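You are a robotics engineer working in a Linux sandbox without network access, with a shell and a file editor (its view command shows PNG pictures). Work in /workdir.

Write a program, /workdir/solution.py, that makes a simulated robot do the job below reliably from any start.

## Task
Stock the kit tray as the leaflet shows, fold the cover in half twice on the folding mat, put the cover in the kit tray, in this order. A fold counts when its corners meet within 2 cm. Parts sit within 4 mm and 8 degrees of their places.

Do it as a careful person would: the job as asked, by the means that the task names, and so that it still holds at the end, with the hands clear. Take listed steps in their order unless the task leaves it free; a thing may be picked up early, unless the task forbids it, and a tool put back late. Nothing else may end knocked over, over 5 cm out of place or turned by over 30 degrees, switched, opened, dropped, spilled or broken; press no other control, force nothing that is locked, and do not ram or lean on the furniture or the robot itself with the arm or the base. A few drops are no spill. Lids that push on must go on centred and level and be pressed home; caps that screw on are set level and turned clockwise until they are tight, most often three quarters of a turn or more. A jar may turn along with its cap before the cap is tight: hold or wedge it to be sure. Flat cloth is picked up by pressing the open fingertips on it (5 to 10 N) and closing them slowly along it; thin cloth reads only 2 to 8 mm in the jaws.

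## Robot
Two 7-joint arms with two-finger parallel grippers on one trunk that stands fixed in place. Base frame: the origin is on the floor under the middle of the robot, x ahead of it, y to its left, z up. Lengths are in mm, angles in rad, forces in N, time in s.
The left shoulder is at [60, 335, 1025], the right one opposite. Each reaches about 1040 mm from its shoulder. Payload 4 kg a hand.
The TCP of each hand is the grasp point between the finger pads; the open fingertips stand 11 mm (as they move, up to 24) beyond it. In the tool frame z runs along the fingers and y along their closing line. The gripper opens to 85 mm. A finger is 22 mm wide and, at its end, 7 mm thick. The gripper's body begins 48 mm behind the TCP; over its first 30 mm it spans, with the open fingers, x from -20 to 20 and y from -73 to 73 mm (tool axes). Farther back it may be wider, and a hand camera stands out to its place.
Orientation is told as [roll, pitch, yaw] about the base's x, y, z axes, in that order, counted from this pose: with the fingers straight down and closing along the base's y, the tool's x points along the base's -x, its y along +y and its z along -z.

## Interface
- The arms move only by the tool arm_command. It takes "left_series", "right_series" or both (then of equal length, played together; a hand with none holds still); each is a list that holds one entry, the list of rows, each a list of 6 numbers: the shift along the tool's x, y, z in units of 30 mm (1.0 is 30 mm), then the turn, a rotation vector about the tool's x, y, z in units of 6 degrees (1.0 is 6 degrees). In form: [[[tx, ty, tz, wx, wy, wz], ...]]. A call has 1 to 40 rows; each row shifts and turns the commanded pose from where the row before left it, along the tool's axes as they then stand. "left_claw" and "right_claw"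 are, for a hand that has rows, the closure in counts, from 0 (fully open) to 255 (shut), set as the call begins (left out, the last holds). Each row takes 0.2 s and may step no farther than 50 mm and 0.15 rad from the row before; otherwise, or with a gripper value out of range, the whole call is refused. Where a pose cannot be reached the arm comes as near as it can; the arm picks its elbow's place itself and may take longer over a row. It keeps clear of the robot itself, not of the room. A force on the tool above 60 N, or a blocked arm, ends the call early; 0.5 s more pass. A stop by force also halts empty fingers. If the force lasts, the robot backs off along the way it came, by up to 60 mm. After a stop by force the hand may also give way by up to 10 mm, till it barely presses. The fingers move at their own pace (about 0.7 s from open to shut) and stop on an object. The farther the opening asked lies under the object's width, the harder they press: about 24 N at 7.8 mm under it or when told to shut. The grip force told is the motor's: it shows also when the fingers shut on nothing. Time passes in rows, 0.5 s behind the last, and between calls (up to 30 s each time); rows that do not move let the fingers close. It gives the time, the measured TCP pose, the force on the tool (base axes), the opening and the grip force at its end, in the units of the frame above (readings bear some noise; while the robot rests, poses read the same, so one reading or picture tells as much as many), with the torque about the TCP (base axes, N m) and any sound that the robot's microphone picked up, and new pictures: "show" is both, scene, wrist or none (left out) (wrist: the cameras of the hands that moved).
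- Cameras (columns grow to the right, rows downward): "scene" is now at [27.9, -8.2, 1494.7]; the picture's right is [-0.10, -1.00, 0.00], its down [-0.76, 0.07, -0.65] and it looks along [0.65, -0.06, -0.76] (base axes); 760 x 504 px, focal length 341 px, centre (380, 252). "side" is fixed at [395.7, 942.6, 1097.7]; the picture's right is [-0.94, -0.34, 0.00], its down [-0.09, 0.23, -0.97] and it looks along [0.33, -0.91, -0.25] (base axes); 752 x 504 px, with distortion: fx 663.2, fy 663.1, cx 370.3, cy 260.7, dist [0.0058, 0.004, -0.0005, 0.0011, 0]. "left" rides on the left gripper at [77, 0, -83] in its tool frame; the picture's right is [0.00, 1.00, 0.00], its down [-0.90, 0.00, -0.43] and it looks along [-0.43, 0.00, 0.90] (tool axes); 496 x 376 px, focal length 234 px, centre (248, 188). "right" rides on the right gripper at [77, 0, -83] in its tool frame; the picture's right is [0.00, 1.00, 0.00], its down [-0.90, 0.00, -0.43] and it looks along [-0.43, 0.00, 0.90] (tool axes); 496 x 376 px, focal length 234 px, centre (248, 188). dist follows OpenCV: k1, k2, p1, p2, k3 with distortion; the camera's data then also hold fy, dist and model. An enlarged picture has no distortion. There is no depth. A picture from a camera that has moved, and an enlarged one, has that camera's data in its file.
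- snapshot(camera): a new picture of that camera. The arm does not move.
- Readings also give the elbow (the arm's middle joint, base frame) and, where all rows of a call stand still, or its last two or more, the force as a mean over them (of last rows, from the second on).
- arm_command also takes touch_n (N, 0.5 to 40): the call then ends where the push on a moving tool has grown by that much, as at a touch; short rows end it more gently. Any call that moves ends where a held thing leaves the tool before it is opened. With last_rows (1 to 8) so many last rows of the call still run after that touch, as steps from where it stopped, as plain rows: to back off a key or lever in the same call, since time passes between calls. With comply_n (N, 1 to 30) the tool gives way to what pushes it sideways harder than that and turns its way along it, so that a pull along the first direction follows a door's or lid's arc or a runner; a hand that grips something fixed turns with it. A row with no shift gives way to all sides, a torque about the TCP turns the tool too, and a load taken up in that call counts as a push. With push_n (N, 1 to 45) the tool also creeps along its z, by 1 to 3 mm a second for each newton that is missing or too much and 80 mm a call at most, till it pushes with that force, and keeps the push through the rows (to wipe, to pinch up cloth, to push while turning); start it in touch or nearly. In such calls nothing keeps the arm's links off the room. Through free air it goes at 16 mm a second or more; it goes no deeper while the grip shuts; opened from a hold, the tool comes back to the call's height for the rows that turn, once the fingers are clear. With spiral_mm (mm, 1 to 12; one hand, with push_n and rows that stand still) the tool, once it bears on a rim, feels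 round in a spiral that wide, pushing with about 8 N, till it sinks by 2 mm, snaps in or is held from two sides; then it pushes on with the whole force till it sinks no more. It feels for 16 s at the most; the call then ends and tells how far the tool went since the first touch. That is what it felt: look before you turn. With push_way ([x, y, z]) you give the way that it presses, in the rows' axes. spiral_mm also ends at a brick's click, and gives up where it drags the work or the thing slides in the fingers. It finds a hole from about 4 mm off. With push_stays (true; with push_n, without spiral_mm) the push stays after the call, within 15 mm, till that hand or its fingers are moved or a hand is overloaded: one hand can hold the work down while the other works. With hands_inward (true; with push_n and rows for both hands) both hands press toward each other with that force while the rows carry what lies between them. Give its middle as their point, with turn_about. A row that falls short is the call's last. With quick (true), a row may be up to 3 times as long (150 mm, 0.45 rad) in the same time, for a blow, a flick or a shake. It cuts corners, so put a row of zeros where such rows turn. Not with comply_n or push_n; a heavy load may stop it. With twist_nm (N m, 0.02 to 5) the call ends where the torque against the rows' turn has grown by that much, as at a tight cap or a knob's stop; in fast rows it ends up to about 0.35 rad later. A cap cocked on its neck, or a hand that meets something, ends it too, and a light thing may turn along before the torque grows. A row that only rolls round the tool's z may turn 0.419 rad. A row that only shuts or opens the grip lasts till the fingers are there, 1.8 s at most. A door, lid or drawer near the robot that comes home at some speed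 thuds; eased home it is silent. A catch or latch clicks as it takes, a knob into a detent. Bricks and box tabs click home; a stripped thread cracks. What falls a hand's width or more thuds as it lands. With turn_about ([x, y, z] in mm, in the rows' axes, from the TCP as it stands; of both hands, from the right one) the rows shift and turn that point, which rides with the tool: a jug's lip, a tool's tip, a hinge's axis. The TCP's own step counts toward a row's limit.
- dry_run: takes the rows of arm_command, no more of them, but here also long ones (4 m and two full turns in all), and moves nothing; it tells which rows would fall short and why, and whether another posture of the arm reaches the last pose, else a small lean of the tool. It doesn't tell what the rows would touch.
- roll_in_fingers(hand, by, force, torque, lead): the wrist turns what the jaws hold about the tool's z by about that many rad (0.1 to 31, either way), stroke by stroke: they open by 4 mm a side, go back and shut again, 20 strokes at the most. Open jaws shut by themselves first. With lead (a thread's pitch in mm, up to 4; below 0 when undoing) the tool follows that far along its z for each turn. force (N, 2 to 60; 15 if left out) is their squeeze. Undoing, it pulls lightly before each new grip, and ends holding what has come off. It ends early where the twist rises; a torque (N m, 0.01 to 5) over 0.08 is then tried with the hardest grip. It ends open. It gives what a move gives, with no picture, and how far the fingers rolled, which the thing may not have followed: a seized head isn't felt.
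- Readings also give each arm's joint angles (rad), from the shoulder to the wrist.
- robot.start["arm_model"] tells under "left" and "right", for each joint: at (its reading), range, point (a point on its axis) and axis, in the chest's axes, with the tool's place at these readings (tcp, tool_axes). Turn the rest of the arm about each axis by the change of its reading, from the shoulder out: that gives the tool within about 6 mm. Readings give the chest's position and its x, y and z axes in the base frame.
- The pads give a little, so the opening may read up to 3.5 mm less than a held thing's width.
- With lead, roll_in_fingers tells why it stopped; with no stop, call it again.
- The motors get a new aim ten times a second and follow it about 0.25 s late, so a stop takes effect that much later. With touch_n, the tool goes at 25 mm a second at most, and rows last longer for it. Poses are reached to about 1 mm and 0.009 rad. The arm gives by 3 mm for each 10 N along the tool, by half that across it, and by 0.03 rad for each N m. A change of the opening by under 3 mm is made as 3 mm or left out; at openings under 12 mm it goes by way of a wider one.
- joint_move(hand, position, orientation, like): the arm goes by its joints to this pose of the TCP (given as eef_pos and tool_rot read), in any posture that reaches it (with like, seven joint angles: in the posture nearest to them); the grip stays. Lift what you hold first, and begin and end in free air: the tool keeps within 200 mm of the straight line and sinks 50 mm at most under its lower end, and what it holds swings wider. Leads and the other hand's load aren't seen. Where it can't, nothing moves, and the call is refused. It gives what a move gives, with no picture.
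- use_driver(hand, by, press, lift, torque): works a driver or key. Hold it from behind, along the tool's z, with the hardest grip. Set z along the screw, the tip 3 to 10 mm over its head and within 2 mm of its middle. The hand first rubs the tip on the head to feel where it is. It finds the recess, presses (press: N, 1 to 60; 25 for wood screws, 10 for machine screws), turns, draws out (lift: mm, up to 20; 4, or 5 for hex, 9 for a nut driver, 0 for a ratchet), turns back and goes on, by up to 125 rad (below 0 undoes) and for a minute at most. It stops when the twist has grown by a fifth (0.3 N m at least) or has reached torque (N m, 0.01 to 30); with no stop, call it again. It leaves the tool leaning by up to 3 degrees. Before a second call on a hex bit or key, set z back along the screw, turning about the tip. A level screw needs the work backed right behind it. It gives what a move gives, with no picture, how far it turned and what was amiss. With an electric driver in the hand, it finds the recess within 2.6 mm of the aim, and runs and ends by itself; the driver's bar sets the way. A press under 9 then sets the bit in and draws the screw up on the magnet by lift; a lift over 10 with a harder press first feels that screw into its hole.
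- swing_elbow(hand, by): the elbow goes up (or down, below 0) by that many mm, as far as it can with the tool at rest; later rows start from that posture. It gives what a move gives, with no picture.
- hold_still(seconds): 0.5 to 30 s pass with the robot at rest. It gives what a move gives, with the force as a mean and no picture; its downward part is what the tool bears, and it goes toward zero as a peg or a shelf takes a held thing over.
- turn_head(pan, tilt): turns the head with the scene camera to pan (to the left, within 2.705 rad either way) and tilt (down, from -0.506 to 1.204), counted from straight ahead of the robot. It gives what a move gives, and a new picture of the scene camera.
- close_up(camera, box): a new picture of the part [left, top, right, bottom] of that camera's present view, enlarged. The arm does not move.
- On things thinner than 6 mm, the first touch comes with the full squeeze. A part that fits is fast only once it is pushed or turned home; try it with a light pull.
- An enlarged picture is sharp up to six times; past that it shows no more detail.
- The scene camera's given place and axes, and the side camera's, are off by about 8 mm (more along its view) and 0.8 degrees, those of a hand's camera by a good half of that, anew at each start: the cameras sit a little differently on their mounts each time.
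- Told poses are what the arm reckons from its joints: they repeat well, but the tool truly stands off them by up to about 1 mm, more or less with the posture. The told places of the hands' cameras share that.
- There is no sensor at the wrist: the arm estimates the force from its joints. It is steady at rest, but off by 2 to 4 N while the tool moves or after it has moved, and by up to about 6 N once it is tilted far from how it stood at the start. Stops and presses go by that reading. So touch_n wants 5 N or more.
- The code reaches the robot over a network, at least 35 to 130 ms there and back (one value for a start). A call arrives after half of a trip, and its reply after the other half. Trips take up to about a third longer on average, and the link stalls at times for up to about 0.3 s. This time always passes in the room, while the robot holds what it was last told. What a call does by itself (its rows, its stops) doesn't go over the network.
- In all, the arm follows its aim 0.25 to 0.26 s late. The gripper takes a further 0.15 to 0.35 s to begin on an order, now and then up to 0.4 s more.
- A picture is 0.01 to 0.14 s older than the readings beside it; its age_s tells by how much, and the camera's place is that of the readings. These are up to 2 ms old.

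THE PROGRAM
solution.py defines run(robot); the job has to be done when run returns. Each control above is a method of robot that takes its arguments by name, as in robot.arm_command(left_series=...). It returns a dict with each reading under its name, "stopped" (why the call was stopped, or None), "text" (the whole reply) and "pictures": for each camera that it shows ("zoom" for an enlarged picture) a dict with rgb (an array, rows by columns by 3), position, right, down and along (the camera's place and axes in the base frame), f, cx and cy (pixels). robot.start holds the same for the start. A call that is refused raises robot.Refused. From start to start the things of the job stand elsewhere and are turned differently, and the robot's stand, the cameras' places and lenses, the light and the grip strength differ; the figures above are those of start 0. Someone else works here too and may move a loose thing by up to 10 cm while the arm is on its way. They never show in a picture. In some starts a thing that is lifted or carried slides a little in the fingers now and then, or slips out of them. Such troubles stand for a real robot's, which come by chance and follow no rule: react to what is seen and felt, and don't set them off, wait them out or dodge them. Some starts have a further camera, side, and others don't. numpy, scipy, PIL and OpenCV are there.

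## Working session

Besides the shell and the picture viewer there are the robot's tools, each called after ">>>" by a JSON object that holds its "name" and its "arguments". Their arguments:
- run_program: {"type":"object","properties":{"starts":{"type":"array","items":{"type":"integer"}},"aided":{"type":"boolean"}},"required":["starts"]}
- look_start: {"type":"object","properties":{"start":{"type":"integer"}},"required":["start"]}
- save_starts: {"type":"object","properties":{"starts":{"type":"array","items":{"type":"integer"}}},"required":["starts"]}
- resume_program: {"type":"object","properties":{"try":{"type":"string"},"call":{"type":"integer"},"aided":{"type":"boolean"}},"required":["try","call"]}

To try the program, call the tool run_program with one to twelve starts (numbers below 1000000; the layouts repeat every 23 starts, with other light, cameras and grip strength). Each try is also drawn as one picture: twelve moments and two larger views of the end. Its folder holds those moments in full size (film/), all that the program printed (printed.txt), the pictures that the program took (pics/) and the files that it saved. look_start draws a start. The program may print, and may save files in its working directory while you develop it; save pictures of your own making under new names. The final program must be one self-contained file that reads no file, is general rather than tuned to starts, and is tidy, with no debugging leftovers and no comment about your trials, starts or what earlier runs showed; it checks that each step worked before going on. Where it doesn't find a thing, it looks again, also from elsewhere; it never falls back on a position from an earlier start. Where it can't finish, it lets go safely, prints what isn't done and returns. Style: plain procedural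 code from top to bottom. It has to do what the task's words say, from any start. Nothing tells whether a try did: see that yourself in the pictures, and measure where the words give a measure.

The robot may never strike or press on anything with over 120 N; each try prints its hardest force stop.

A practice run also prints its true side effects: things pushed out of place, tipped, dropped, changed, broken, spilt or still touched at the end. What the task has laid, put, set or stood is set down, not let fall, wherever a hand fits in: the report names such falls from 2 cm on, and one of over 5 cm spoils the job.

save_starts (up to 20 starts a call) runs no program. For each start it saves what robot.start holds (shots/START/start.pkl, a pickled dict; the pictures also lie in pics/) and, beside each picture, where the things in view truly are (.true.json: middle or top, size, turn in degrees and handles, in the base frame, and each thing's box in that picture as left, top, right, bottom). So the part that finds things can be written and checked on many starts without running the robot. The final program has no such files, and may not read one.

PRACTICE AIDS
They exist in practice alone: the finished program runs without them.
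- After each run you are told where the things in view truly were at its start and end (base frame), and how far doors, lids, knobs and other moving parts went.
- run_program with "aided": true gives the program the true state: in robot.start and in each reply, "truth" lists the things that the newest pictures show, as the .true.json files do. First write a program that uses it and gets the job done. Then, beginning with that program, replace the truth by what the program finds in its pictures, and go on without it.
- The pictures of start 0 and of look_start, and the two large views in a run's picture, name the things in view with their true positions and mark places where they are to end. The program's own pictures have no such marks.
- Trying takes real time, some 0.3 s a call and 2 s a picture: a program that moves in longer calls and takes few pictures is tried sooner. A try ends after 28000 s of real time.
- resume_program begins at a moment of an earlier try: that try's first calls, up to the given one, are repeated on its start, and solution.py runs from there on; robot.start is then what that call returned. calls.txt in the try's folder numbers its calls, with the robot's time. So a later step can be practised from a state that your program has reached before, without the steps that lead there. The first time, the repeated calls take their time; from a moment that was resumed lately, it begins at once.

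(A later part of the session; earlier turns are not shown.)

```bash
cd /workdir/dev; cat cloth.py
```

```text
def mat_top():
    return room["table"] + MAT_TOP


def is_cover(rgb):
    glare = rgb[..., 0] > 225
    return (tint(rgb, 0, 2) > 0.2 - 0.1 * glare) & (tint(rgb, 1, 2) > 0.14 - 0.05 * glare) & (abs(tint(rgb, 0, 1) - 0.09) < 0.19)


def cover_outline(picture, low, high):
    """The cover's outline on the mat's level, anticlockwise with a point every 2 mm, or None."""
    grid = lattice(low, high, 1.0)
    yellow = np.uint8(is_cover(cv2.blur(plan_view(picture, grid, mat_top() + 1.5), (3, 3))))
    contours = cv2.findContours(cv2.morphologyEx(yellow, cv2.MORPH_OPEN, np.ones((3, 3))), cv2.RETR_EXTERNAL, cv2.CHAIN_APPROX_NONE)[0]
    contour = max(contours, key=cv2.contourArea, default=None)
    if contour is None or cv2.contourArea(contour) < 1500:
        return None
    points = grid[contour[:, 0, 1], contour[:, 0, 0]]
    points = sum(np.roll(points, shift, axis=0) for shift in range(-2, 3)) / 5
    points = points[::1 if cv2.contourArea(np.float32(points), oriented=True) > 0 else -1]
    run = np.r_[0, np.cumsum(np.linalg.norm(np.diff(points, axis=0), axis=1))]
    return np.column_stack([np.interp(np.arange(0, run[-1], 2.0), run, values) for values in points.T])


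def area(outline):
    return cv2.contourArea(np.float32(outline))


def cross(a, b):
    return a[..., 0] * b[..., 1] - a[..., 1] * b[..., 0]


def tips_of(outline):
    """The outline's pointed places: where they are, their two legs, and how far they are from a crisp right angle."""
    angles, tips = 0, []
    for span in (20, 10):
        back, ahead = np.roll(outline, span, axis=0) - outline, np.roll(outline, -span, axis=0) - outline
        angles = angles + np.arctan2(cross(ahead, back), (ahead * back).sum(1)) % (2 * np.pi) / 2
    for index in np.flatnonzero((angles < 2.45) & (angles == minimum_filter1d(angles, 25, mode="wrap"))):
        legs, middles, bend = [], [], 0.0
        for side in (-1, 1):
            points = outline[(index + side * np.arange(4, 26)) % len(outline)]
            way, across = np.linalg.svd(points - points.mean(0))[2]
            legs.append(way * np.sign(way @ (points[-1] - points[0])))
            middles.append(points.mean(0))
            bend += np.std(points @ across)
        apex = middles[0] + legs[0] * cross(middles[1] - middles[0], legs[1]) / (cross(legs[0], legs[1]) + 1e-9)
        blunt = norm(apex - outline[index])
        flaw = bend / 3 + max(blunt - 2, 0) / 8 + abs(np.arccos(legs[0] @ legs[1]) - np.pi / 2) / 0.5
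        tips.append(dict(place=apex if blunt < 5 else outline[index], legs=legs, flaw=min(flaw, 3),
                         outward=-unit(unit(back[index]) + unit(ahead[index]))))
    return tips


def look_at_mat(robot, spare=40):
    """An enlarged picture of the mat and this much around it, and the low and high corner of that region."""
    low, high = room["mat"][:2] - MAT_SIZE / 2 - spare, room["mat"][:2] + MAT_SIZE / 2 + spare + 30
    return zoom_on(robot, "scene", room["scene"], at_level([low, high, (low[0], high[1]), (high[0], low[1])], mat_top())), low, high


def view_cover(robot):
    """The cover's outline as the scene camera shows it, looking wider if it is not wholly on the mat."""
    for spare in (40, 250):
        picture, low, high = look_at_mat(robot, spare)
        outline = cover_outline(picture, low, high)
        if outline is not None and (spare > 40 or (outline.min(0) > low + 3).all() and (outline.max(0) < high - 4).all()):
            return outline
    raise RuntimeError("the cover was not found")


def park(robot):
    """Take both hands out of the scene camera's view, and unwind a wrist that has flipped over."""
    arrived = move(robot, {hand: parked(hand) for hand in HANDS}, grip={hand: PINCH for hand in HANDS})
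    for hand in HANDS:
        if now[hand + "_joint angles"][5] < 0 or not arrived:
            note(robot.joint_move(hand=hand, position=parked(hand)[:3].tolist(), orientation=[0, 0, np.pi], like=EASY_JOINTS))
            now[hand + "_yaw"] = home_yaw(hand)


def see_cover(robot):
    park(robot)
    return view_cover(robot)


def corners_of(outline):
    """Near right, far right, far left and near left corner of the four straight sides that fit the outline best."""
    centre, _, degrees = cv2.minAreaRect(np.float32(outline))
    local = base_to_local(np.r_[centre, wrap(np.radians(degrees), np.pi / 2)], outline)
    ends, lines = [np.argmax(local @ way) for way in ((-1, -1), (1, -1), (1, 1), (-1, 1))], []
    for first, last in zip(ends, np.roll(ends, -1)):
        points = outline[(first + np.int32(np.linspace(0.12, 0.88, 40) * ((last - first) % len(outline)))) % len(outline)]
        lines.append(cv2.fitLine(np.float32(points), cv2.DIST_L1, 0, 0.01, 0.01).reshape(2, 2))
    return np.array([point + way * cross(other - point, along) / (cross(way, along) + 1e-9)
                     for (way, point), (along, other) in zip(lines, np.roll(lines, 1, axis=0))], float)


def sides_of(corners):
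    """Lengths of the right, far, left and near side."""
    return np.linalg.norm(np.roll(corners, -1, axis=0) - corners, axis=1)


def raggedness(outline, corners):
    """How far the outline strays from the four-sided figure at most."""
    strays = [abs(cv2.pointPolygonTest(np.float32(corners), point.tolist(), True)) for point in outline[::2]]
    return max(max(strays), np.linalg.norm(corners[:, None] - outline, axis=-1).min(1).max() * 0.7)


def is_rectangle(outline, size):
    corners = corners_of(outline)
    excess = sides_of(corners).reshape(2, 2) - size
    LOG('C quad', corners.astype(int).tolist(), excess.ravel(), 'ragged %.1f' % raggedness(outline, corners))
    return raggedness(outline, corners) < 35 and np.abs(excess).max() < 30


def is_folded(outline):
    return is_rectangle(outline, COVER_SIZE / (2, 1)) or is_rectangle(outline, COVER_SIZE / 2)


def corner_frame(corners):
    """The frame at the folded cover's near left, loose corners: x away from the robot, and y away from the cover."""
    return np.r_[corners[3], bearing(corners[2:].mean(0) - corners[:2].mean(0)) - np.pi / 2]


def pinch_pose(hand, spot, closing):
    """The pose that stands both open fingertips on the mat around the spot, or None."""
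    pose = reaching(hand, at_level(spot, mat_top() + 80), yaw_for(hand, closing), heading(closing + np.pi / 2), most=0.8, tip=tip_length(PINCH))
    if pose is None:
        return None
    return shifted(pose, *unit(pose[4:]) * min(30 * norm(pose[4:]), 6), 11 * np.sin(norm(pose[4:])) - 80)


def plan_pinch(hand, place, outward, closing=None):
    """The best way to pinch a tip or an edge, with the jaws closing as nearly as may be along the given bearing."""
    plan = dict(place=place, outward=outward, cost=np.inf, pose=None)
    closing = bearing(outward) if closing is None else closing
    for change in sorted(0.2 * np.arange(-8, 9), key=abs):
        way, off = closing + change, wrap(closing + change - bearing(outward))
        if abs(off) > 1.25 or abs(change) > plan["cost"]:
            continue
        spot = place - 9 * heading(way) + 14 * np.clip(off / 0.7, -1, 1) * heading(way + np.pi / 2)
        pose = pinch_pose(hand, spot, way)
        if pose is not None and abs(change) + 1.5 * norm(pose[4:]) < plan["cost"]:
            plan.update(cost=abs(change) + 1.5 * norm(pose[4:]), pose=pose)
    if outside(room["mat"], MAT_SIZE, place) > 0 and place[0] < room["mat"][0] - MAT_SIZE[0] / 2:
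        plan["cost"] += 3
    return plan


def arms_gap(plans):
    """How far the nearer hand stays to its own side of the other arm, seen from above."""
    wrists = {hand: plan["pose"][:3] - WRIST_TO_TCP * axes(plan["pose"])[:, 2] for hand, plan in plans.items()}
    near, far = sorted(HANDS, key=lambda hand: wrists[hand][0])
    return cross(unit((wrists[far] - SHOULDER[far])[:2]), wrists[near] - SHOULDER[far]) * (1 if near == "left" else -1)


def cover_patch(picture, grid):
    """Which points of the grid show the largest piece of the cover, leaving out its dim reflections."""
    view = plan_view(picture, grid, mat_top() + 2)
    yellow = is_cover(view)
    if yellow.any():
        yellow &= view[..., 1] > 0.45 * np.percentile(view[yellow, 1], 75)
    count, labels, stats, _ = cv2.connectedComponentsWithStats(cv2.morphologyEx(np.uint8(yellow), cv2.MORPH_OPEN, np.ones((3, 3))))
    return labels == 1 + np.argmax(stats[1:, 4]) if count > 1 else labels > 0


def edge_near(picture, place, outward):
    """The cover's outermost point near the place, or None if the cover does not end there."""
    grid = lattice(place - 42, place + 42.5, 1.0)
    points = grid[cover_patch(picture, grid) & (np.linalg.norm(grid - place, axis=-1) < 42)] - place
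    if len(points) < 50:
        return None
    best = points[np.argmax(points @ outward - 0.3 * abs(cross(points, outward)))]
    return place + best if norm(best) < 36 else None


def grips_cloth(hand):
    return 0.7 < opening(hand) < 20


def pressing(hand, force):
    return dict(push_n=float(force + np.clip(now[hand + "_force"][2], -2, 4)), push_way=(measured(hand)[1].T @ -UP).tolist())


def press_and_close(robot, hand, force=8):
    press = pressing(hand, force)
    stay(robot, [hand], 7, **press)
    stay(robot, [hand], 4, grip={hand: 0}, **press)
    return opening(hand) > 1.2


def pinch_flat(robot, hand, pose, least=8):
    """Pinch up the top layer with both fingertips on the cloth."""
    for force in (least, least + 2):
        if not move(robot, {hand: [shifted(pose, z=30), shifted(pose, z=8)]}, grip={hand: PINCH}):
            return False
        if press_and_close(robot, hand, force):
            return True
        move(robot, {hand: shifted(here(hand), z=6)}, rest=2, grip={hand: PINCH})
    return False


def pinch_top(robot, hand, frame, spot):
    """Lightly pinch up the folded cover's top layer at this spot of the frame."""
    pose = pinch_pose(hand, local_to_base(frame, spot), frame[2] + np.pi / 2)
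    return pose is not None and move(robot, {hand: shifted(pose, z=80)}, grip={hand: PINCH}) and pinch_flat(robot, hand, pose, 6.5)


def pinch_once(robot, hand, plan, attempt):
    found = edge_near(snap(robot, hand), plan["place"], plan["outward"])
    LOG('edge', hand, plan["place"], found)
    if found is None:
        return None
    pose = shifted(plan["pose"], *(found - plan["place"] - 7 * attempt * plan["outward"]))
    if not move(robot, {hand: [shifted(pose, z=30), shifted(pose, z=6)]}):
        return None
    return press_and_close(robot, hand, 8 + attempt)


def pinch(robot, plans):
    """Look at each spot from close by, press the open fingertips on it and close them. True if each hand holds."""
    if any(plan["pose"] is None for plan in plans.values()):
        return False
    if not move(robot, {hand: shifted(plan["pose"], z=90) for hand, plan in plans.items()}, rest=2,
                grip={hand: PINCH for hand in plans}):
        return False
    for hand, plan in plans.items():
        for attempt in range(3):
            holds = pinch_once(robot, hand, plan, attempt)
            if holds:
                break
            if holds is None or attempt == 2:
                return False
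            move(robot, {hand: shifted(here(hand), z=6)}, rest=2, grip={hand: PINCH})
            move(robot, {hand: shifted(plan["pose"], z=90)}, rest=2)
    return True


def held_at(hand, place, height, yaw):
    """The pose that holds the pinched cloth this high over the mat."""
    return reaching(hand, at_level(place, mat_top() + height), yaw, tip=tip_length(0))


def pinch_point(hand):
    place, tool = measured(hand)
    return place + tip_length(0) * tool[:, 2]


def carry_cloth(robot, routes, **options):
    """Move the pinches along (x, y, height, yaw) routes; True if that worked and the cloth is still held."""
    goals = {hand: [held_at(hand, point[:2], *point[2:]) for point in route] for hand, route in routes.items()}
    if any(pose is None for poses in goals.values() for pose in poses):
        LOG('no reach', routes)
        return False
    return move(robot, goals, **options) and all(grips_cloth(hand) for hand in routes)


def lay_down(robot, places, stroke, height):
    """Lower the pinches to their places, let go, and stroke the ends that were held flat."""
    def skimming(hand, place):
        pose = held_at(hand, place, 15, here(hand)[3])
        return shifted(pose, z=mat_top() + height - hand_points(pose, 24)[:, 2].min())

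    if not (move(robot, {hand: skimming(hand, place) for hand, place in places.items()}, step=10) and all(map(grips_cloth, places))):
        return False
    LOG('laid', [pinch_point(hand) for hand in places])
    stay(robot, places, 3, grip={hand: 24 for hand in places})
    move(robot, {hand: skimming(hand, place + stroke) for hand, place in places.items()}, step=10)
    move(robot, {hand: held_at(hand, place + stroke, 90, here(hand)[3]) for hand, place in places.items()})
    return True


def give_up_hold(robot):
    """Bring down whatever the hands still hold of the cover, over the mat, and let go."""
    holding = list(filter(grips_cloth, HANDS))
    for hand in sorted(HANDS, key=lambda name: (name in holding, name == "left")):
        point, yaw = pinch_point(hand), here(hand)[3]
        if holding and hand == holding[0] and (point[2] > mat_top() + 80 or outside(room["mat"], MAT_SIZE, point) > 40):
            x, y = room["mat"][:2] - vec(50, 30)
            carry_cloth(robot, {hand: [(*point[:2], 350, yaw), (x, y - 60, 480, yaw), (x, y - 60, 400, yaw), (x, y + 60, 30, yaw)]})
        stay(robot, [hand], 3, grip={hand: PINCH})
        carry_cloth(robot, {hand: [(*pinch_point(hand)[:2], max(120, pinch_point(hand)[2] - mat_top()), yaw)]})
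        move(robot, {hand: parked(hand)})


def take_up(robot, outline):
    """Pinch the cover with the left hand: by its top layer if it is folded, else by a tip that looks like a corner."""
    if is_folded(outline) and pinch_top(robot, "left", corner_frame(corners_of(outline)), (55, -55)):
        return True
    middle = outline.mean(0)
    tips = tips_of(outline) + [dict(place=point, outward=unit(point - middle), flaw=4) for point in outline[::40]]
    plans = [plan_pinch("left", tip["place"], tip["outward"]) for tip in tips]
    costs = [plan["cost"] + tip["flaw"] + 1.5 * max(tip["outward"] @ unit(middle), 0) * (tip["flaw"] > 1) for plan, tip in zip(plans, tips)]
    return pinch(robot, {"left": plans[np.argmin(costs + 1.5 * CHANCE.random(len(costs)))]})


def trail_out(robot):
    """Hang the cover from the left hand and trail it over the mat; its last tip is a corner, which the right hand takes."""
    x, y = room["mat"][0] - 60, min(room["mat"][1] - 220, 10)
    if not carry_cloth(robot, {"left": [(*pinch_point("left")[:2], 150, here("left")[3]), (x, y + 40, 560, np.pi)]}, rest=4):
        return False
    route = [(x, y + dy, height, np.pi) for dy, height in ((-10, 520), (130, 400), (340, 200), (500, 70))]
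    if not carry_cloth(robot, {"left": route}, step=35):
        return False
    outline, held = view_cover(robot), pinch_point("left")[:2]
    end = outline[np.argmax(np.linalg.norm(outline - held, axis=1))]
    tips = [tip for tip in tips_of(outline) if norm(tip["place"] - held) > norm(end - held) - 20]
    tip = min(tips, key=lambda tip: tip["flaw"], default=dict(place=end, outward=unit(end - held)))
    return pinch(robot, {"right": plan_pinch("right", tip["place"], tip["outward"])})


def edge_doubt(first, second, last):
    """How unlike the two ends of a long edge these tips look, given the two places that were held last."""
    line, span = second["place"] - first["place"], norm(last[0] - last[1]) if last else 0
    known = [any(norm(tip["place"] - point) < 60 for point in last) for tip in (first, second)]
    flaws = [tip["flaw"] + min(3 * min(norm(leg - way) for leg in tip["legs"]), 2)
             for tip, way in ((first, unit(line)), (second, -unit(line)))]
    fit = (abs(norm(line) - COVER_SIZE + 6) / 20 + (3.2 if span < 340 and last else 1.8, 0)).min()
    if span > 465 and any(known):
        fit, flaws = np.clip((span / 2 + 30 - abs(line[1])) / 12, 0, 5), [first["flaw"], second["flaw"]]
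    if all(known) or line[1] > 100 or not 300 < norm(line) < 470:
        return np.inf
    return fit + sum(min(flaw, 1.5) if was else flaw for flaw, was in zip(flaws, known))


def take_edge(robot, outline, last):
    """Pinch the two tips that look most like the ends of one edge, but not the two that were held last."""
    tips, best = tips_of(outline), (8.5, None)
    options = [(edge_doubt(first, second, last), first, second) for first in tips for second in tips]
    for cost, first, second in sorted(options, key=lambda option: option[0])[:6]:
        plans, across = {}, bearing(second["place"] - first["place"]) + np.pi / 2
        for hand, tip in zip(HANDS, (first, second)):
            off = np.clip(wrap(across - bearing(tip["outward"]), np.pi), -0.9, 0.9)
            plans[hand] = plan_pinch(hand, tip["place"], tip["outward"], bearing(tip["outward"]) + off)
            cost += plans[hand]["cost"] / 2
        if cost < best[0] and arms_gap(plans) > 145:
            best = cost, plans
    LOG('tips', [(np.int32(t["place"]).tolist(), round(float(t["flaw"]), 1)) for t in tips], 'best', round(best[0], 1), [p["place"] for p in (best[1] or {}).values()])
    return best[1] is not None and pinch(robot, best[1])


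def lay_out(robot, square):
    """Draw the cover taut between the hands and drag it up over the table's near edge onto the mat.

    Held by a short side, it is laid askew, so that a long side can be taken next.
    """
    points = {hand: pinch_point(hand)[:2] for hand in HANDS}
    line = points["left"] - points["right"]
    yaws = {hand: here(hand)[3] + wrap(np.pi / 2 - bearing(line)) for hand in HANDS}
    yaws = {hand: yaw + square * wrap(np.pi / 2 - yaw, np.pi) for hand, yaw in yaws.items()}
    yaws = {hand: home_yaw(hand) + np.clip(yaw - home_yaw(hand), -2.2, 2.2) for hand, yaw in yaws.items()}
    lane = vec(room["edge"] + 19, min(room["mat"][1] - 30, 215), 0)

    def abreast(width, *points):
        return {hand: [(*local_to_base(lane, (x, side * width / 2)), height, yaws[hand] + lane[2]) for x, height in points]
                for hand, side in zip(HANDS, (1, -1))}

    routes = {hand: [(*points[hand] - side * 10 * unit(line), 110, here(hand)[3])] + route
              for (hand, route), side in zip(abreast(max(norm(line) - 25, 200), (60, 420)).items(), (1, -1))}
    if not carry_cloth(robot, routes, rest=2):
        return None
    carry_cloth(robot, abreast(535, (60, 420)), step=3, touch_n=5)
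    width = norm(pinch_point("left") - pinch_point("right")) - 12
    LOG('width', width)
    if not all(map(grips_cloth, HANDS)):
        return None
    front, far = -110, 338
    if 280 < width < 340:
        lane, front, far = vec(room["edge"] + 78, min(room["mat"][1] + 145, 295), -0.38), -215, 401
    elif width > 430:
        lane[1] += 25
    places = {hand: vec(*route[0][:2]) for hand, route in abreast(width, (far, 0)).items()}
    carry_cloth(robot, abreast(width, (front, 420), (front, 110), (far - 130, 60), (far - 25, 28)), step=35)
    return list(places.values()) if all(map(grips_cloth, HANDS)) and lay_down(robot, places, 36 * heading(lane[2]), 5) else None


def lies_flat(outline):
    corners = corners_of(outline)
    excess = sides_of(corners).reshape(2, 2) - COVER_SIZE
    LOG('quad', corners.astype(int).tolist(), excess.ravel(), 'ragged %.1f' % raggedness(outline, corners))
    return (raggedness(outline, corners) < 20 and -18 < excess.min() and excess.max() < 28
            and corners[:, 0].min() > room["edge"] and abs(bearing(corners[1] - corners[0])) < 0.2)


def spread_cover(robot):
    """Open the cover until it lies flat on the mat, with a long side toward the robot; gives its corners."""
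    last, doubt = None, 0
    for attempt in range(18):
        TAG('spread', attempt)
        outline = see_cover(robot)
        if lies_flat(outline):
            return corners_of(outline)
        share = area(outline) / COVER_SIZE.prod()
        doubt += 1 if share > 0.75 else 3
        LOG('share %.2f' % share, doubt)
        if share > 0.43 and doubt < 9 and not is_folded(outline) and take_edge(robot, outline, last or []):
            last = lay_out(robot, True)
        elif not any(map(grips_cloth, HANDS)) and take_up(robot, outline) and trail_out(robot):
            last, doubt = lay_out(robot, False), -3
        else:
            last = None
        if last is None:
            give_up_hold(robot)
    raise RuntimeError("the cover could not be spread out")
```

```bash
cd /workdir/dev; cat vision.py
```

```text
def camera_axes(picture):
    return np.column_stack([picture["right"], picture["down"], picture["along"]])


def corrected(picture, error):
    frame = camera_axes(picture)
    right, down, along = (frame @ turn(error[3:] / 1000)).T
    return dict(picture, position=picture["position"] + frame @ error[:3], right=right, down=down, along=along)


def developed(camera, picture):
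    """The picture with its camera's mounting error and colour cast taken out."""
    rgb = np.asarray(picture["rgb"], np.float32) * np.float32(room["gain"][camera])
    return dict(corrected(picture, room["error"][camera]), rgb=rgb)


def snap(robot, camera):
    return developed(camera, robot.snapshot(camera=camera)["pictures"][camera])


def zoom_on(robot, camera, picture, points):
    pixels = project(picture, points).reshape(-1, 2)
    size = np.array(picture["rgb"].shape[1::-1])
    low, high = np.clip(pixels.min(0), 0, size - 40), np.clip(pixels.max(0), 40, size)
    box = [int(value) for value in (*low, *np.maximum(high, low + 40))]
    return developed(camera, robot.close_up(camera=camera, box=box)["pictures"]["zoom"])


def project(picture, points):
    local = (np.asarray(points, float) - picture["position"]) @ camera_axes(picture)
    return local[..., :2] / np.maximum(local[..., 2:], 1.0) * picture["f"] + [picture["cx"], picture["cy"]]


def sight_line(picture, pixels):
    local = (np.asarray(pixels, float) - [picture["cx"], picture["cy"]]) / picture["f"]
    return local @ camera_axes(picture)[:, :2].T + picture["along"]


def on_level(picture, pixels, z):
    line = sight_line(picture, pixels)
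    return picture["position"] + line * (z - picture["position"][2]) / line[..., 2:]


def at_level(points, z):
    points = np.asarray(points, float)[..., :2]
    return np.concatenate([points, np.full(points.shape[:-1] + (1,), float(z))], -1)


def colours_at(picture, points):
    pixels = (project(picture, points) - 0.5).astype(np.float32)
    return cv2.remap(picture["rgb"], pixels[..., 0], pixels[..., 1], cv2.INTER_LINEAR)


def lattice(low, high, cell):
    return np.stack(np.meshgrid(*[np.arange(a, b, cell) for a, b in zip(low, high)], indexing="ij"), -1)


def plan_view(picture, grid, z):
    return colours_at(picture, at_level(grid, z))


def peak(scores):
    return np.unravel_index(np.argmax(scores), scores.shape)


def tint(rgb, first, second):
    return (rgb[..., first] - rgb[..., second]) / (rgb[..., first] + rgb[..., second] + 10)


def is_table(rgb):
    return (tint(rgb, 1, 0) > 0.1) & (tint(rgb, 2, 0) > 0.04) & (rgb[..., 1] > 25)


def is_pale(rgb):
    return (tint(rgb, 1, 0) < 0.08) & (tint(rgb, 0, 2) < 0.2) & (rgb[..., 1] > 55)


def is_webbing(rgb):
    return (tint(rgb, 1, 0) > 0.08) & (tint(rgb, 1, 2) > 0.035)


def is_red(rgb):
    return (tint(rgb, 0, 1) > 0.25) & (tint(rgb, 1, 2) < 0.17)


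def is_thread(rgb):
    return (tint(rgb, 0, 1) > 0.1) & (tint(rgb, 1, 2) > 0.18)


def local_to_base(frame, points):
    points = np.asarray(points, float)
    return frame[:2] + points[..., :1] * heading(frame[2]) + points[..., 1:2] * heading(frame[2] + np.pi / 2)


def base_to_local(frame, points):
    return (np.asarray(points, float)[..., :2] - frame[:2]) @ np.column_stack(
        [heading(frame[2]), heading(frame[2] + np.pi / 2)])


def outside(frame, size, points):
    return (np.abs(base_to_local(frame, points)) - size / 2).max(-1)


def table_level(pictures):
    """Roughly the table's height: just under the level at which the pictures agree best on what stands on it."""
    def agreement(z):
        views = np.array([plan_view(picture, lattice(*WORKSPACE, 8.0), z) for picture in pictures])
        table, other = is_table(views).sum(0), (is_pale(views) | (tint(views, 0, 2) > 0.3)).sum(0)
        return (table * (table - 1)).sum() / ((table * (table - 1 + other)).sum() + 1)

    return max(np.arange(600.0, 900.0, 8.0), key=agreement) - 8


def find_rectangle(pictures, size, z, beside=None):
    """Frame of the pale rectangle of this size that stands out from the table, or None."""
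    grid, offsets = lattice(*WORKSPACE, 6.0), lattice((-360, -360), (361, 361), 6.0)
    views = np.array([plan_view(picture, grid, z) for picture in pictures])
    pale, table = is_pale(views).sum(0), is_table(views).sum(0)
    bare = cv2.findNonZero(cv2.erode(np.uint8(table > pale), np.ones((3, 3))))
    if bare is None:
        return None
    top = cv2.dilate(cv2.fillConvexPoly(np.zeros(table.shape, np.uint8), cv2.convexHull(bare), 1), np.ones((7, 7)))
    evidence = np.float32(top * (pale - table) / np.maximum(pale + table, 1))
    if beside is not None:
        evidence[outside(beside, MAT_SIZE, grid) < 10] = 0
    best = 0.3, None
    for yaw in np.arange(-0.36, 0.37, 0.06):
        beyond = outside(vec(0, 0, yaw), size, offsets)
        inner, outer = (cv2.filter2D(evidence, -1, np.float32(band / band.sum()), borderType=cv2.BORDER_CONSTANT)
                        for band in (abs(beyond + 24) < 20, abs(beyond - 13) < 11))
        score = np.maximum(inner, 0) * (0.5 - outer / 2)
        if score.max() > best[0]:
            best = score.max(), np.r_[grid[peak(score)], yaw]
    return best[1]


def rim_points(picture, frame, size, z, span, raised):
    """Rows of [column, row, axis, side] where a pale rectangle's edge shows against the table."""
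    found = []
    for axis, side in ((0, 1), (0, -1), (1, 1), (1, -1)):
        if raised and side * base_to_local(frame, picture["position"])[axis] > size[axis] / 2:
            continue
        along, across = np.arange(22 - size[1 - axis] / 2, size[1 - axis] / 2 - 21, 6.0), np.arange(-span, span, 0.25)
        local = np.zeros((len(along), len(across), 2))
        local[..., axis], local[..., 1 - axis] = side * (size[axis] / 2 + across), along[:, None]
        points = at_level(local_to_base(frame, local), z)
        for line, row in zip(points, cv2.blur(colours_at(picture, points), (5, 1))):
            table = is_table(row)
            change = np.flatnonzero(~table[:-1] & table[1:])
            if len(change) != 1 or not 14 <= change[0] < len(row) - 16:
                continue
            line, row = line[change[0] - 14:change[0] + 16], row[change[0] - 14:change[0] + 16]
            top = np.argmax(row[:15, 0]) if raised else 0
            bright, dark = row[top, 0] if raised else row[:5, 0].mean(), row[-5:, 0].mean()
            if is_pale(row[top]) and is_table(row[-1]) and bright > 1.4 * dark:
                index = top + np.clip((row[top:, 0] - dark) / (bright - dark) * 2 - 0.5, 0, 1).sum() - 0.5
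                found.append(np.r_[project(picture, line[0] + index * (line[1] - line[0])), axis, side])
    return np.reshape(found, (-1, 4))


def rim_misses(picture, marks, frame, size, z):
    local = base_to_local(frame, on_level(picture, marks[:, :2], z))
    axis = marks[:, 2].astype(int)
    return marks[:, 3] * local[np.arange(len(marks)), axis] - size[axis] / 2


def fit_rim(pictures, frame, size, z, raised):
    """The rectangle's frame refined from its edges, or None if they do not show where they should."""
    for span in (20, 9):
        marks = [rim_points(picture, frame, size, z, span, raised) for picture in pictures]
        if min(sum((found[:, 2] == axis).sum() for found in marks) for axis in (0, 1)) < 6:
            return None
        fit = least_squares(lambda state: np.concatenate([rim_misses(picture, found, state, size, z)
                                                          for picture, found in zip(pictures, marks)]),
                            frame, loss="soft_l1", f_scale=0.5, x_scale=[1, 1, 0.005])
        frame = fit.x
    return frame if np.median(np.abs(fit.fun)) < 1 else None


def ring_mean(image, cell, inner, outer):
    reach = int(outer / cell) * cell
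    radius = np.linalg.norm(lattice((-reach, -reach), (reach + 0.1, reach + 0.1), cell), axis=-1)
    ring = np.float32((radius >= inner) & (radius <= outer))
    return cv2.filter2D(np.float32(image), -1, ring / ring.sum())


def round_scores(picture, kind, grid, z, apart=0.7):
    """How well the top of a spool, coil or reel fits at each point of a grid with 2 mm cells."""
    view, radius = plan_view(picture, grid, z), PARTS[kind][0] / 2
    face = is_webbing(view) if kind == "coil" else is_pale(view)
    dark = 1 - ring_mean(view[..., 1], 2, 0, 4) / (ring_mean(view[..., 1], 2, 9, 14) + 1)
    alone = 1 - apart * ring_mean(face, 2, radius + 2, radius + 6)
    return np.clip(dark / 0.6, 0, 1) * ring_mean(face, 2, 9, radius - 2) ** 2 * alone


def hole_in(picture, guess, span=4.0, plane=np.eye(3)):
    """Centre and half axes of the hole near the guess, as they appear in the plane's x and y, or None."""
    def light(points):
        return colours_at(picture, guess + points @ plane[:, :2].T)[..., 1]

    grid = lattice((-span - 9, -span - 9), (span + 9.1, span + 9.1), 0.5)
    shade = np.log(light(grid) + 8)
    step = (ring_mean(shade, 0.5, 6.5, 8.5) - ring_mean(shade, 0.5, 3.5, 5.5)) * (np.abs(grid).max(-1) <= span)
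    centre, ways, radii = grid[peak(step)], heading(np.arange(48) * np.pi / 24).T, np.arange(3.0, 9.0, 0.04)
    terms = np.column_stack([np.ones(48), ways, ways[:, 0] ** 2 - ways[:, 1] ** 2])
    for _ in range(2):
        slope = np.diff(cv2.GaussianBlur(light(centre + ways[:, None] * radii[:, None]), (41, 1), 7), axis=1)
        edge = radii[np.argmax(slope, axis=1)]
        fit = least_squares(lambda shape: terms @ shape - edge, vec(HOLE, 0, 0, 0), loss="soft_l1", f_scale=0.08)
        centre = centre + fit.x[1:3]
    if step.max() < 0.15 or np.percentile(np.abs(fit.fun), 60) > 0.6:
        return None
    return guess + plane[:, :2] @ centre, fit.x[0] + fit.x[3], fit.x[0] - fit.x[3]


def solid(kind, trim=(0, 0)):
    """Points that span a part, about its middle; the box's x runs across its width."""
    width, height, _ = PARTS[kind]
    if kind == "box":
        return (lattice((0, 0, 0), (2, 2, 2), 1).reshape(-1, 3) - 0.5) * [width, BOX_LENGTH, height]
    return np.array([(*(width / 2 - trim[0]) * heading(angle), side * (height / 2 - trim[1]))
                     for angle in np.arange(24) * np.pi / 12 for side in (-1, 1)])


def pixel_hull(picture, points):
    return cv2.convexHull(np.int32(project(picture, points).clip(-9999, 9999)))


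def body_outline(picture, colour, window=None):
    """The convex outline, in pixels, of the largest patch of this colour within the solid that the window spans, or None."""
    mask = np.uint8(colour(cv2.blur(picture["rgb"], (2, 2))))
    if window is not None:
        mask &= cv2.fillConvexPoly(np.zeros_like(mask), pixel_hull(picture, window), 1)
    mask = cv2.morphologyEx(mask, cv2.MORPH_OPEN, np.ones((3, 3), np.uint8))
    count, labels, stats, _ = cv2.connectedComponentsWithStats(cv2.dilate(mask, np.ones((5, 5), np.uint8)))
    if count < 2 or stats[1:, 4].max() < 200:
        return None
    rows, columns = np.nonzero((labels == 1 + np.argmax(stats[1:, 4])) & (mask > 0))
    return cv2.convexHull(np.int32(np.column_stack([columns, rows])))[:, 0] * 1.0


def hull_misses(picture, outline, points):
    """How far, in mm, a solid with these points overlaps the outline in 24 directions."""
    ways = heading(np.arange(24) * np.pi / 12)
    depth = (points[np.argsort(points[:, 2])[len(points) // 2:]].mean(0) - picture["position"]) @ picture["along"]
    return ((project(picture, points) @ ways).max(0) - (outline @ ways).max(0) - 1.3) * depth / picture["f"] - 0.4


def box_misses(picture, outline, top, frame):
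    return hull_misses(picture, outline, top + (solid("box") - UP * PARTS["box"][1] / 2) @ frame.T)


def find_box(pictures, z):
    """Frame of the standing tack box (yaw across its width) whose top is on this level, or None."""
    fits = []
    for picture in pictures:
        outline = body_outline(picture, is_red)
        for yaw in np.arange(0 if outline is None else 3) * np.pi / 3:
            fits.append(least_squares(lambda state: box_misses(picture, outline, at_level(state, z), turn(UP * state[2])),
                                      np.r_[on_level(picture, outline.mean(0), z - 20)[:2], yaw],
                                      loss="soft_l1", x_scale=[1, 1, 0.03], max_nfev=25))
    best = min(fits, key=lambda fit: fit.cost, default=None)
    return best.x if best is not None and np.percentile(np.abs(best.fun), 80) < 2.5 else None


def find_parts(pictures):
    """The parts that stand outside the tray, each as (kind, frame)."""
    grid, parts = lattice((380, -950), (1050, 500), 2.0), []
    loose = (outside(room["tray"], TRAY_SIZE, grid) > 8) & (grid[..., 0] < room["tray"][0] + 130)
    scores = {kind: loose * sum(cv2.dilate(round_scores(picture, kind, grid, room["table"] + PARTS[kind][1]), np.ones((3, 3)))
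                                for picture in pictures) for kind in ("spool", "coil", "reel")}
    while len(parts) < 5:
        wanted = [kind for kind in scores if sum(k == kind for k, _ in parts) < sum(step[0] == kind for step in KIT)]
        kind = max(wanted, key=lambda name: scores[name].max())
        if scores[kind].max() < 1.25:
            break
        place = grid[peak(cv2.GaussianBlur(scores[kind], (0, 0), 1))]
        parts.append((kind, np.r_[place, 0]))
        for score in scores.values():
            score[np.linalg.norm(grid - place, axis=-1) < 36] = 0
    box = find_box(pictures, room["table"] + PARTS["box"][1])
    return parts + [("box", box)] * int(box is not None and outside(room["tray"], TRAY_SIZE, box) > 8)


def calibrate(shots, spans, parts=()):
    """Fit the cameras' mounting errors, the mat, the tray and the table's height to edges and holes."""
    holes = [(PARTS[kind][1], frame[:2]) for kind, frame in parts if kind != "box"]
    state = np.concatenate([room["error"][camera] for camera in CAMERAS]
                           + [room["mat"], room["tray"], [room["table"]]] + [place for _, place in holes])
    spread = np.r_[[3] * 3, [5] * 3, [3] * 3, [5] * 3, [5, 5, 10], [9] * 3]

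    def view(state, camera, picture):
        return corrected(picture, state[6 * CAMERAS.index(camera):][:6] - room["error"][camera])

    def rims(state):
        return (state[18:21], MAT_SIZE, state[24] + MAT_TOP), (state[21:24], TRAY_SIZE, state[24] + TRAY_RIM)

    def hole_top(state, index):
        return np.r_[state[25 + 2 * index:27 + 2 * index], state[24] + holes[index][0]]

    def misses(state):
        found = [0.3 * state[:18] / spread, 0.003 * (state - first)[18:]]
        for (camera, picture), edges, spots in zip(shots, marks, sightings):
            picture = view(state, camera, picture)
            found += [0.3 * rim_misses(picture, edge, *rim) for edge, rim in zip(edges, rims(state))]
            found += [project(picture, hole_top(state, index)) - pixel for index, pixel in spots]
        return np.concatenate(found)

    first, shots = state, [(camera, developed(camera, picture)) for camera, picture in shots]
    for span in spans:
        marks, sightings = [], []
        for camera, picture in shots:
            picture = view(state, camera, picture)
            marks.append([rim_points(picture, *rim, span, raised) for raised, rim in enumerate(rims(state))])
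            spots = [(index, hole_in(picture, hole_top(state, index))) for index in range(len(holes))]
            sightings.append([(index, project(picture, hole[0])) for index, hole in spots
                              if hole is not None and abs(hole[1] - HOLE) + abs(hole[2] - HOLE) < 1.5])
        scale = np.r_[spread, [3, 3, 0.01] * 2, [3] * (len(state) - 24)]
        state = least_squares(misses, state, loss="soft_l1", f_scale=span / 30, x_scale=scale, max_nfev=15).x
    room.update(error=dict(zip(CAMERAS, state[:18].reshape(3, 6))), mat=state[18:21], tray=state[21:24], table=state[24])
    return np.median(np.abs(misses(state)))


def balance_colours(shots):
    grid = lattice(*WORKSPACE, 6.0)
    grey = (outside(room["mat"], MAT_SIZE, grid) < -15) | (outside(room["tray"], TRAY_SIZE, grid) < -30)
    for camera in CAMERAS:
        rgb = np.concatenate([plan_view(developed(camera, picture), grid, room["table"])[grey]
                              for name, picture in shots if name == camera])
        rgb = rgb[is_pale(rgb) & (rgb.max(1) < 245)]
        if len(rgb) > 200:
            room["gain"][camera] = room["gain"][camera] * np.median(rgb[:, 1:2] / rgb, axis=0)


def right_edge(pictures):
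    """The y at which the table ends on the right; a wall may stand anywhere beyond it."""
    grid = lattice((room["tray"][0] - 260, -1100), (room["tray"][0] + 40, room["tray"][1]), 3.0)
    table = is_table(np.array([plan_view(picture, grid, room["table"]) for picture in pictures])).any(0)
    ends = [grid[0, np.argmax(np.convolve(row, np.ones(4), "same") > 3), 1] for row in table if row.sum() > 8]
    return float(np.median(ends)) if ends else room["wall"]
```

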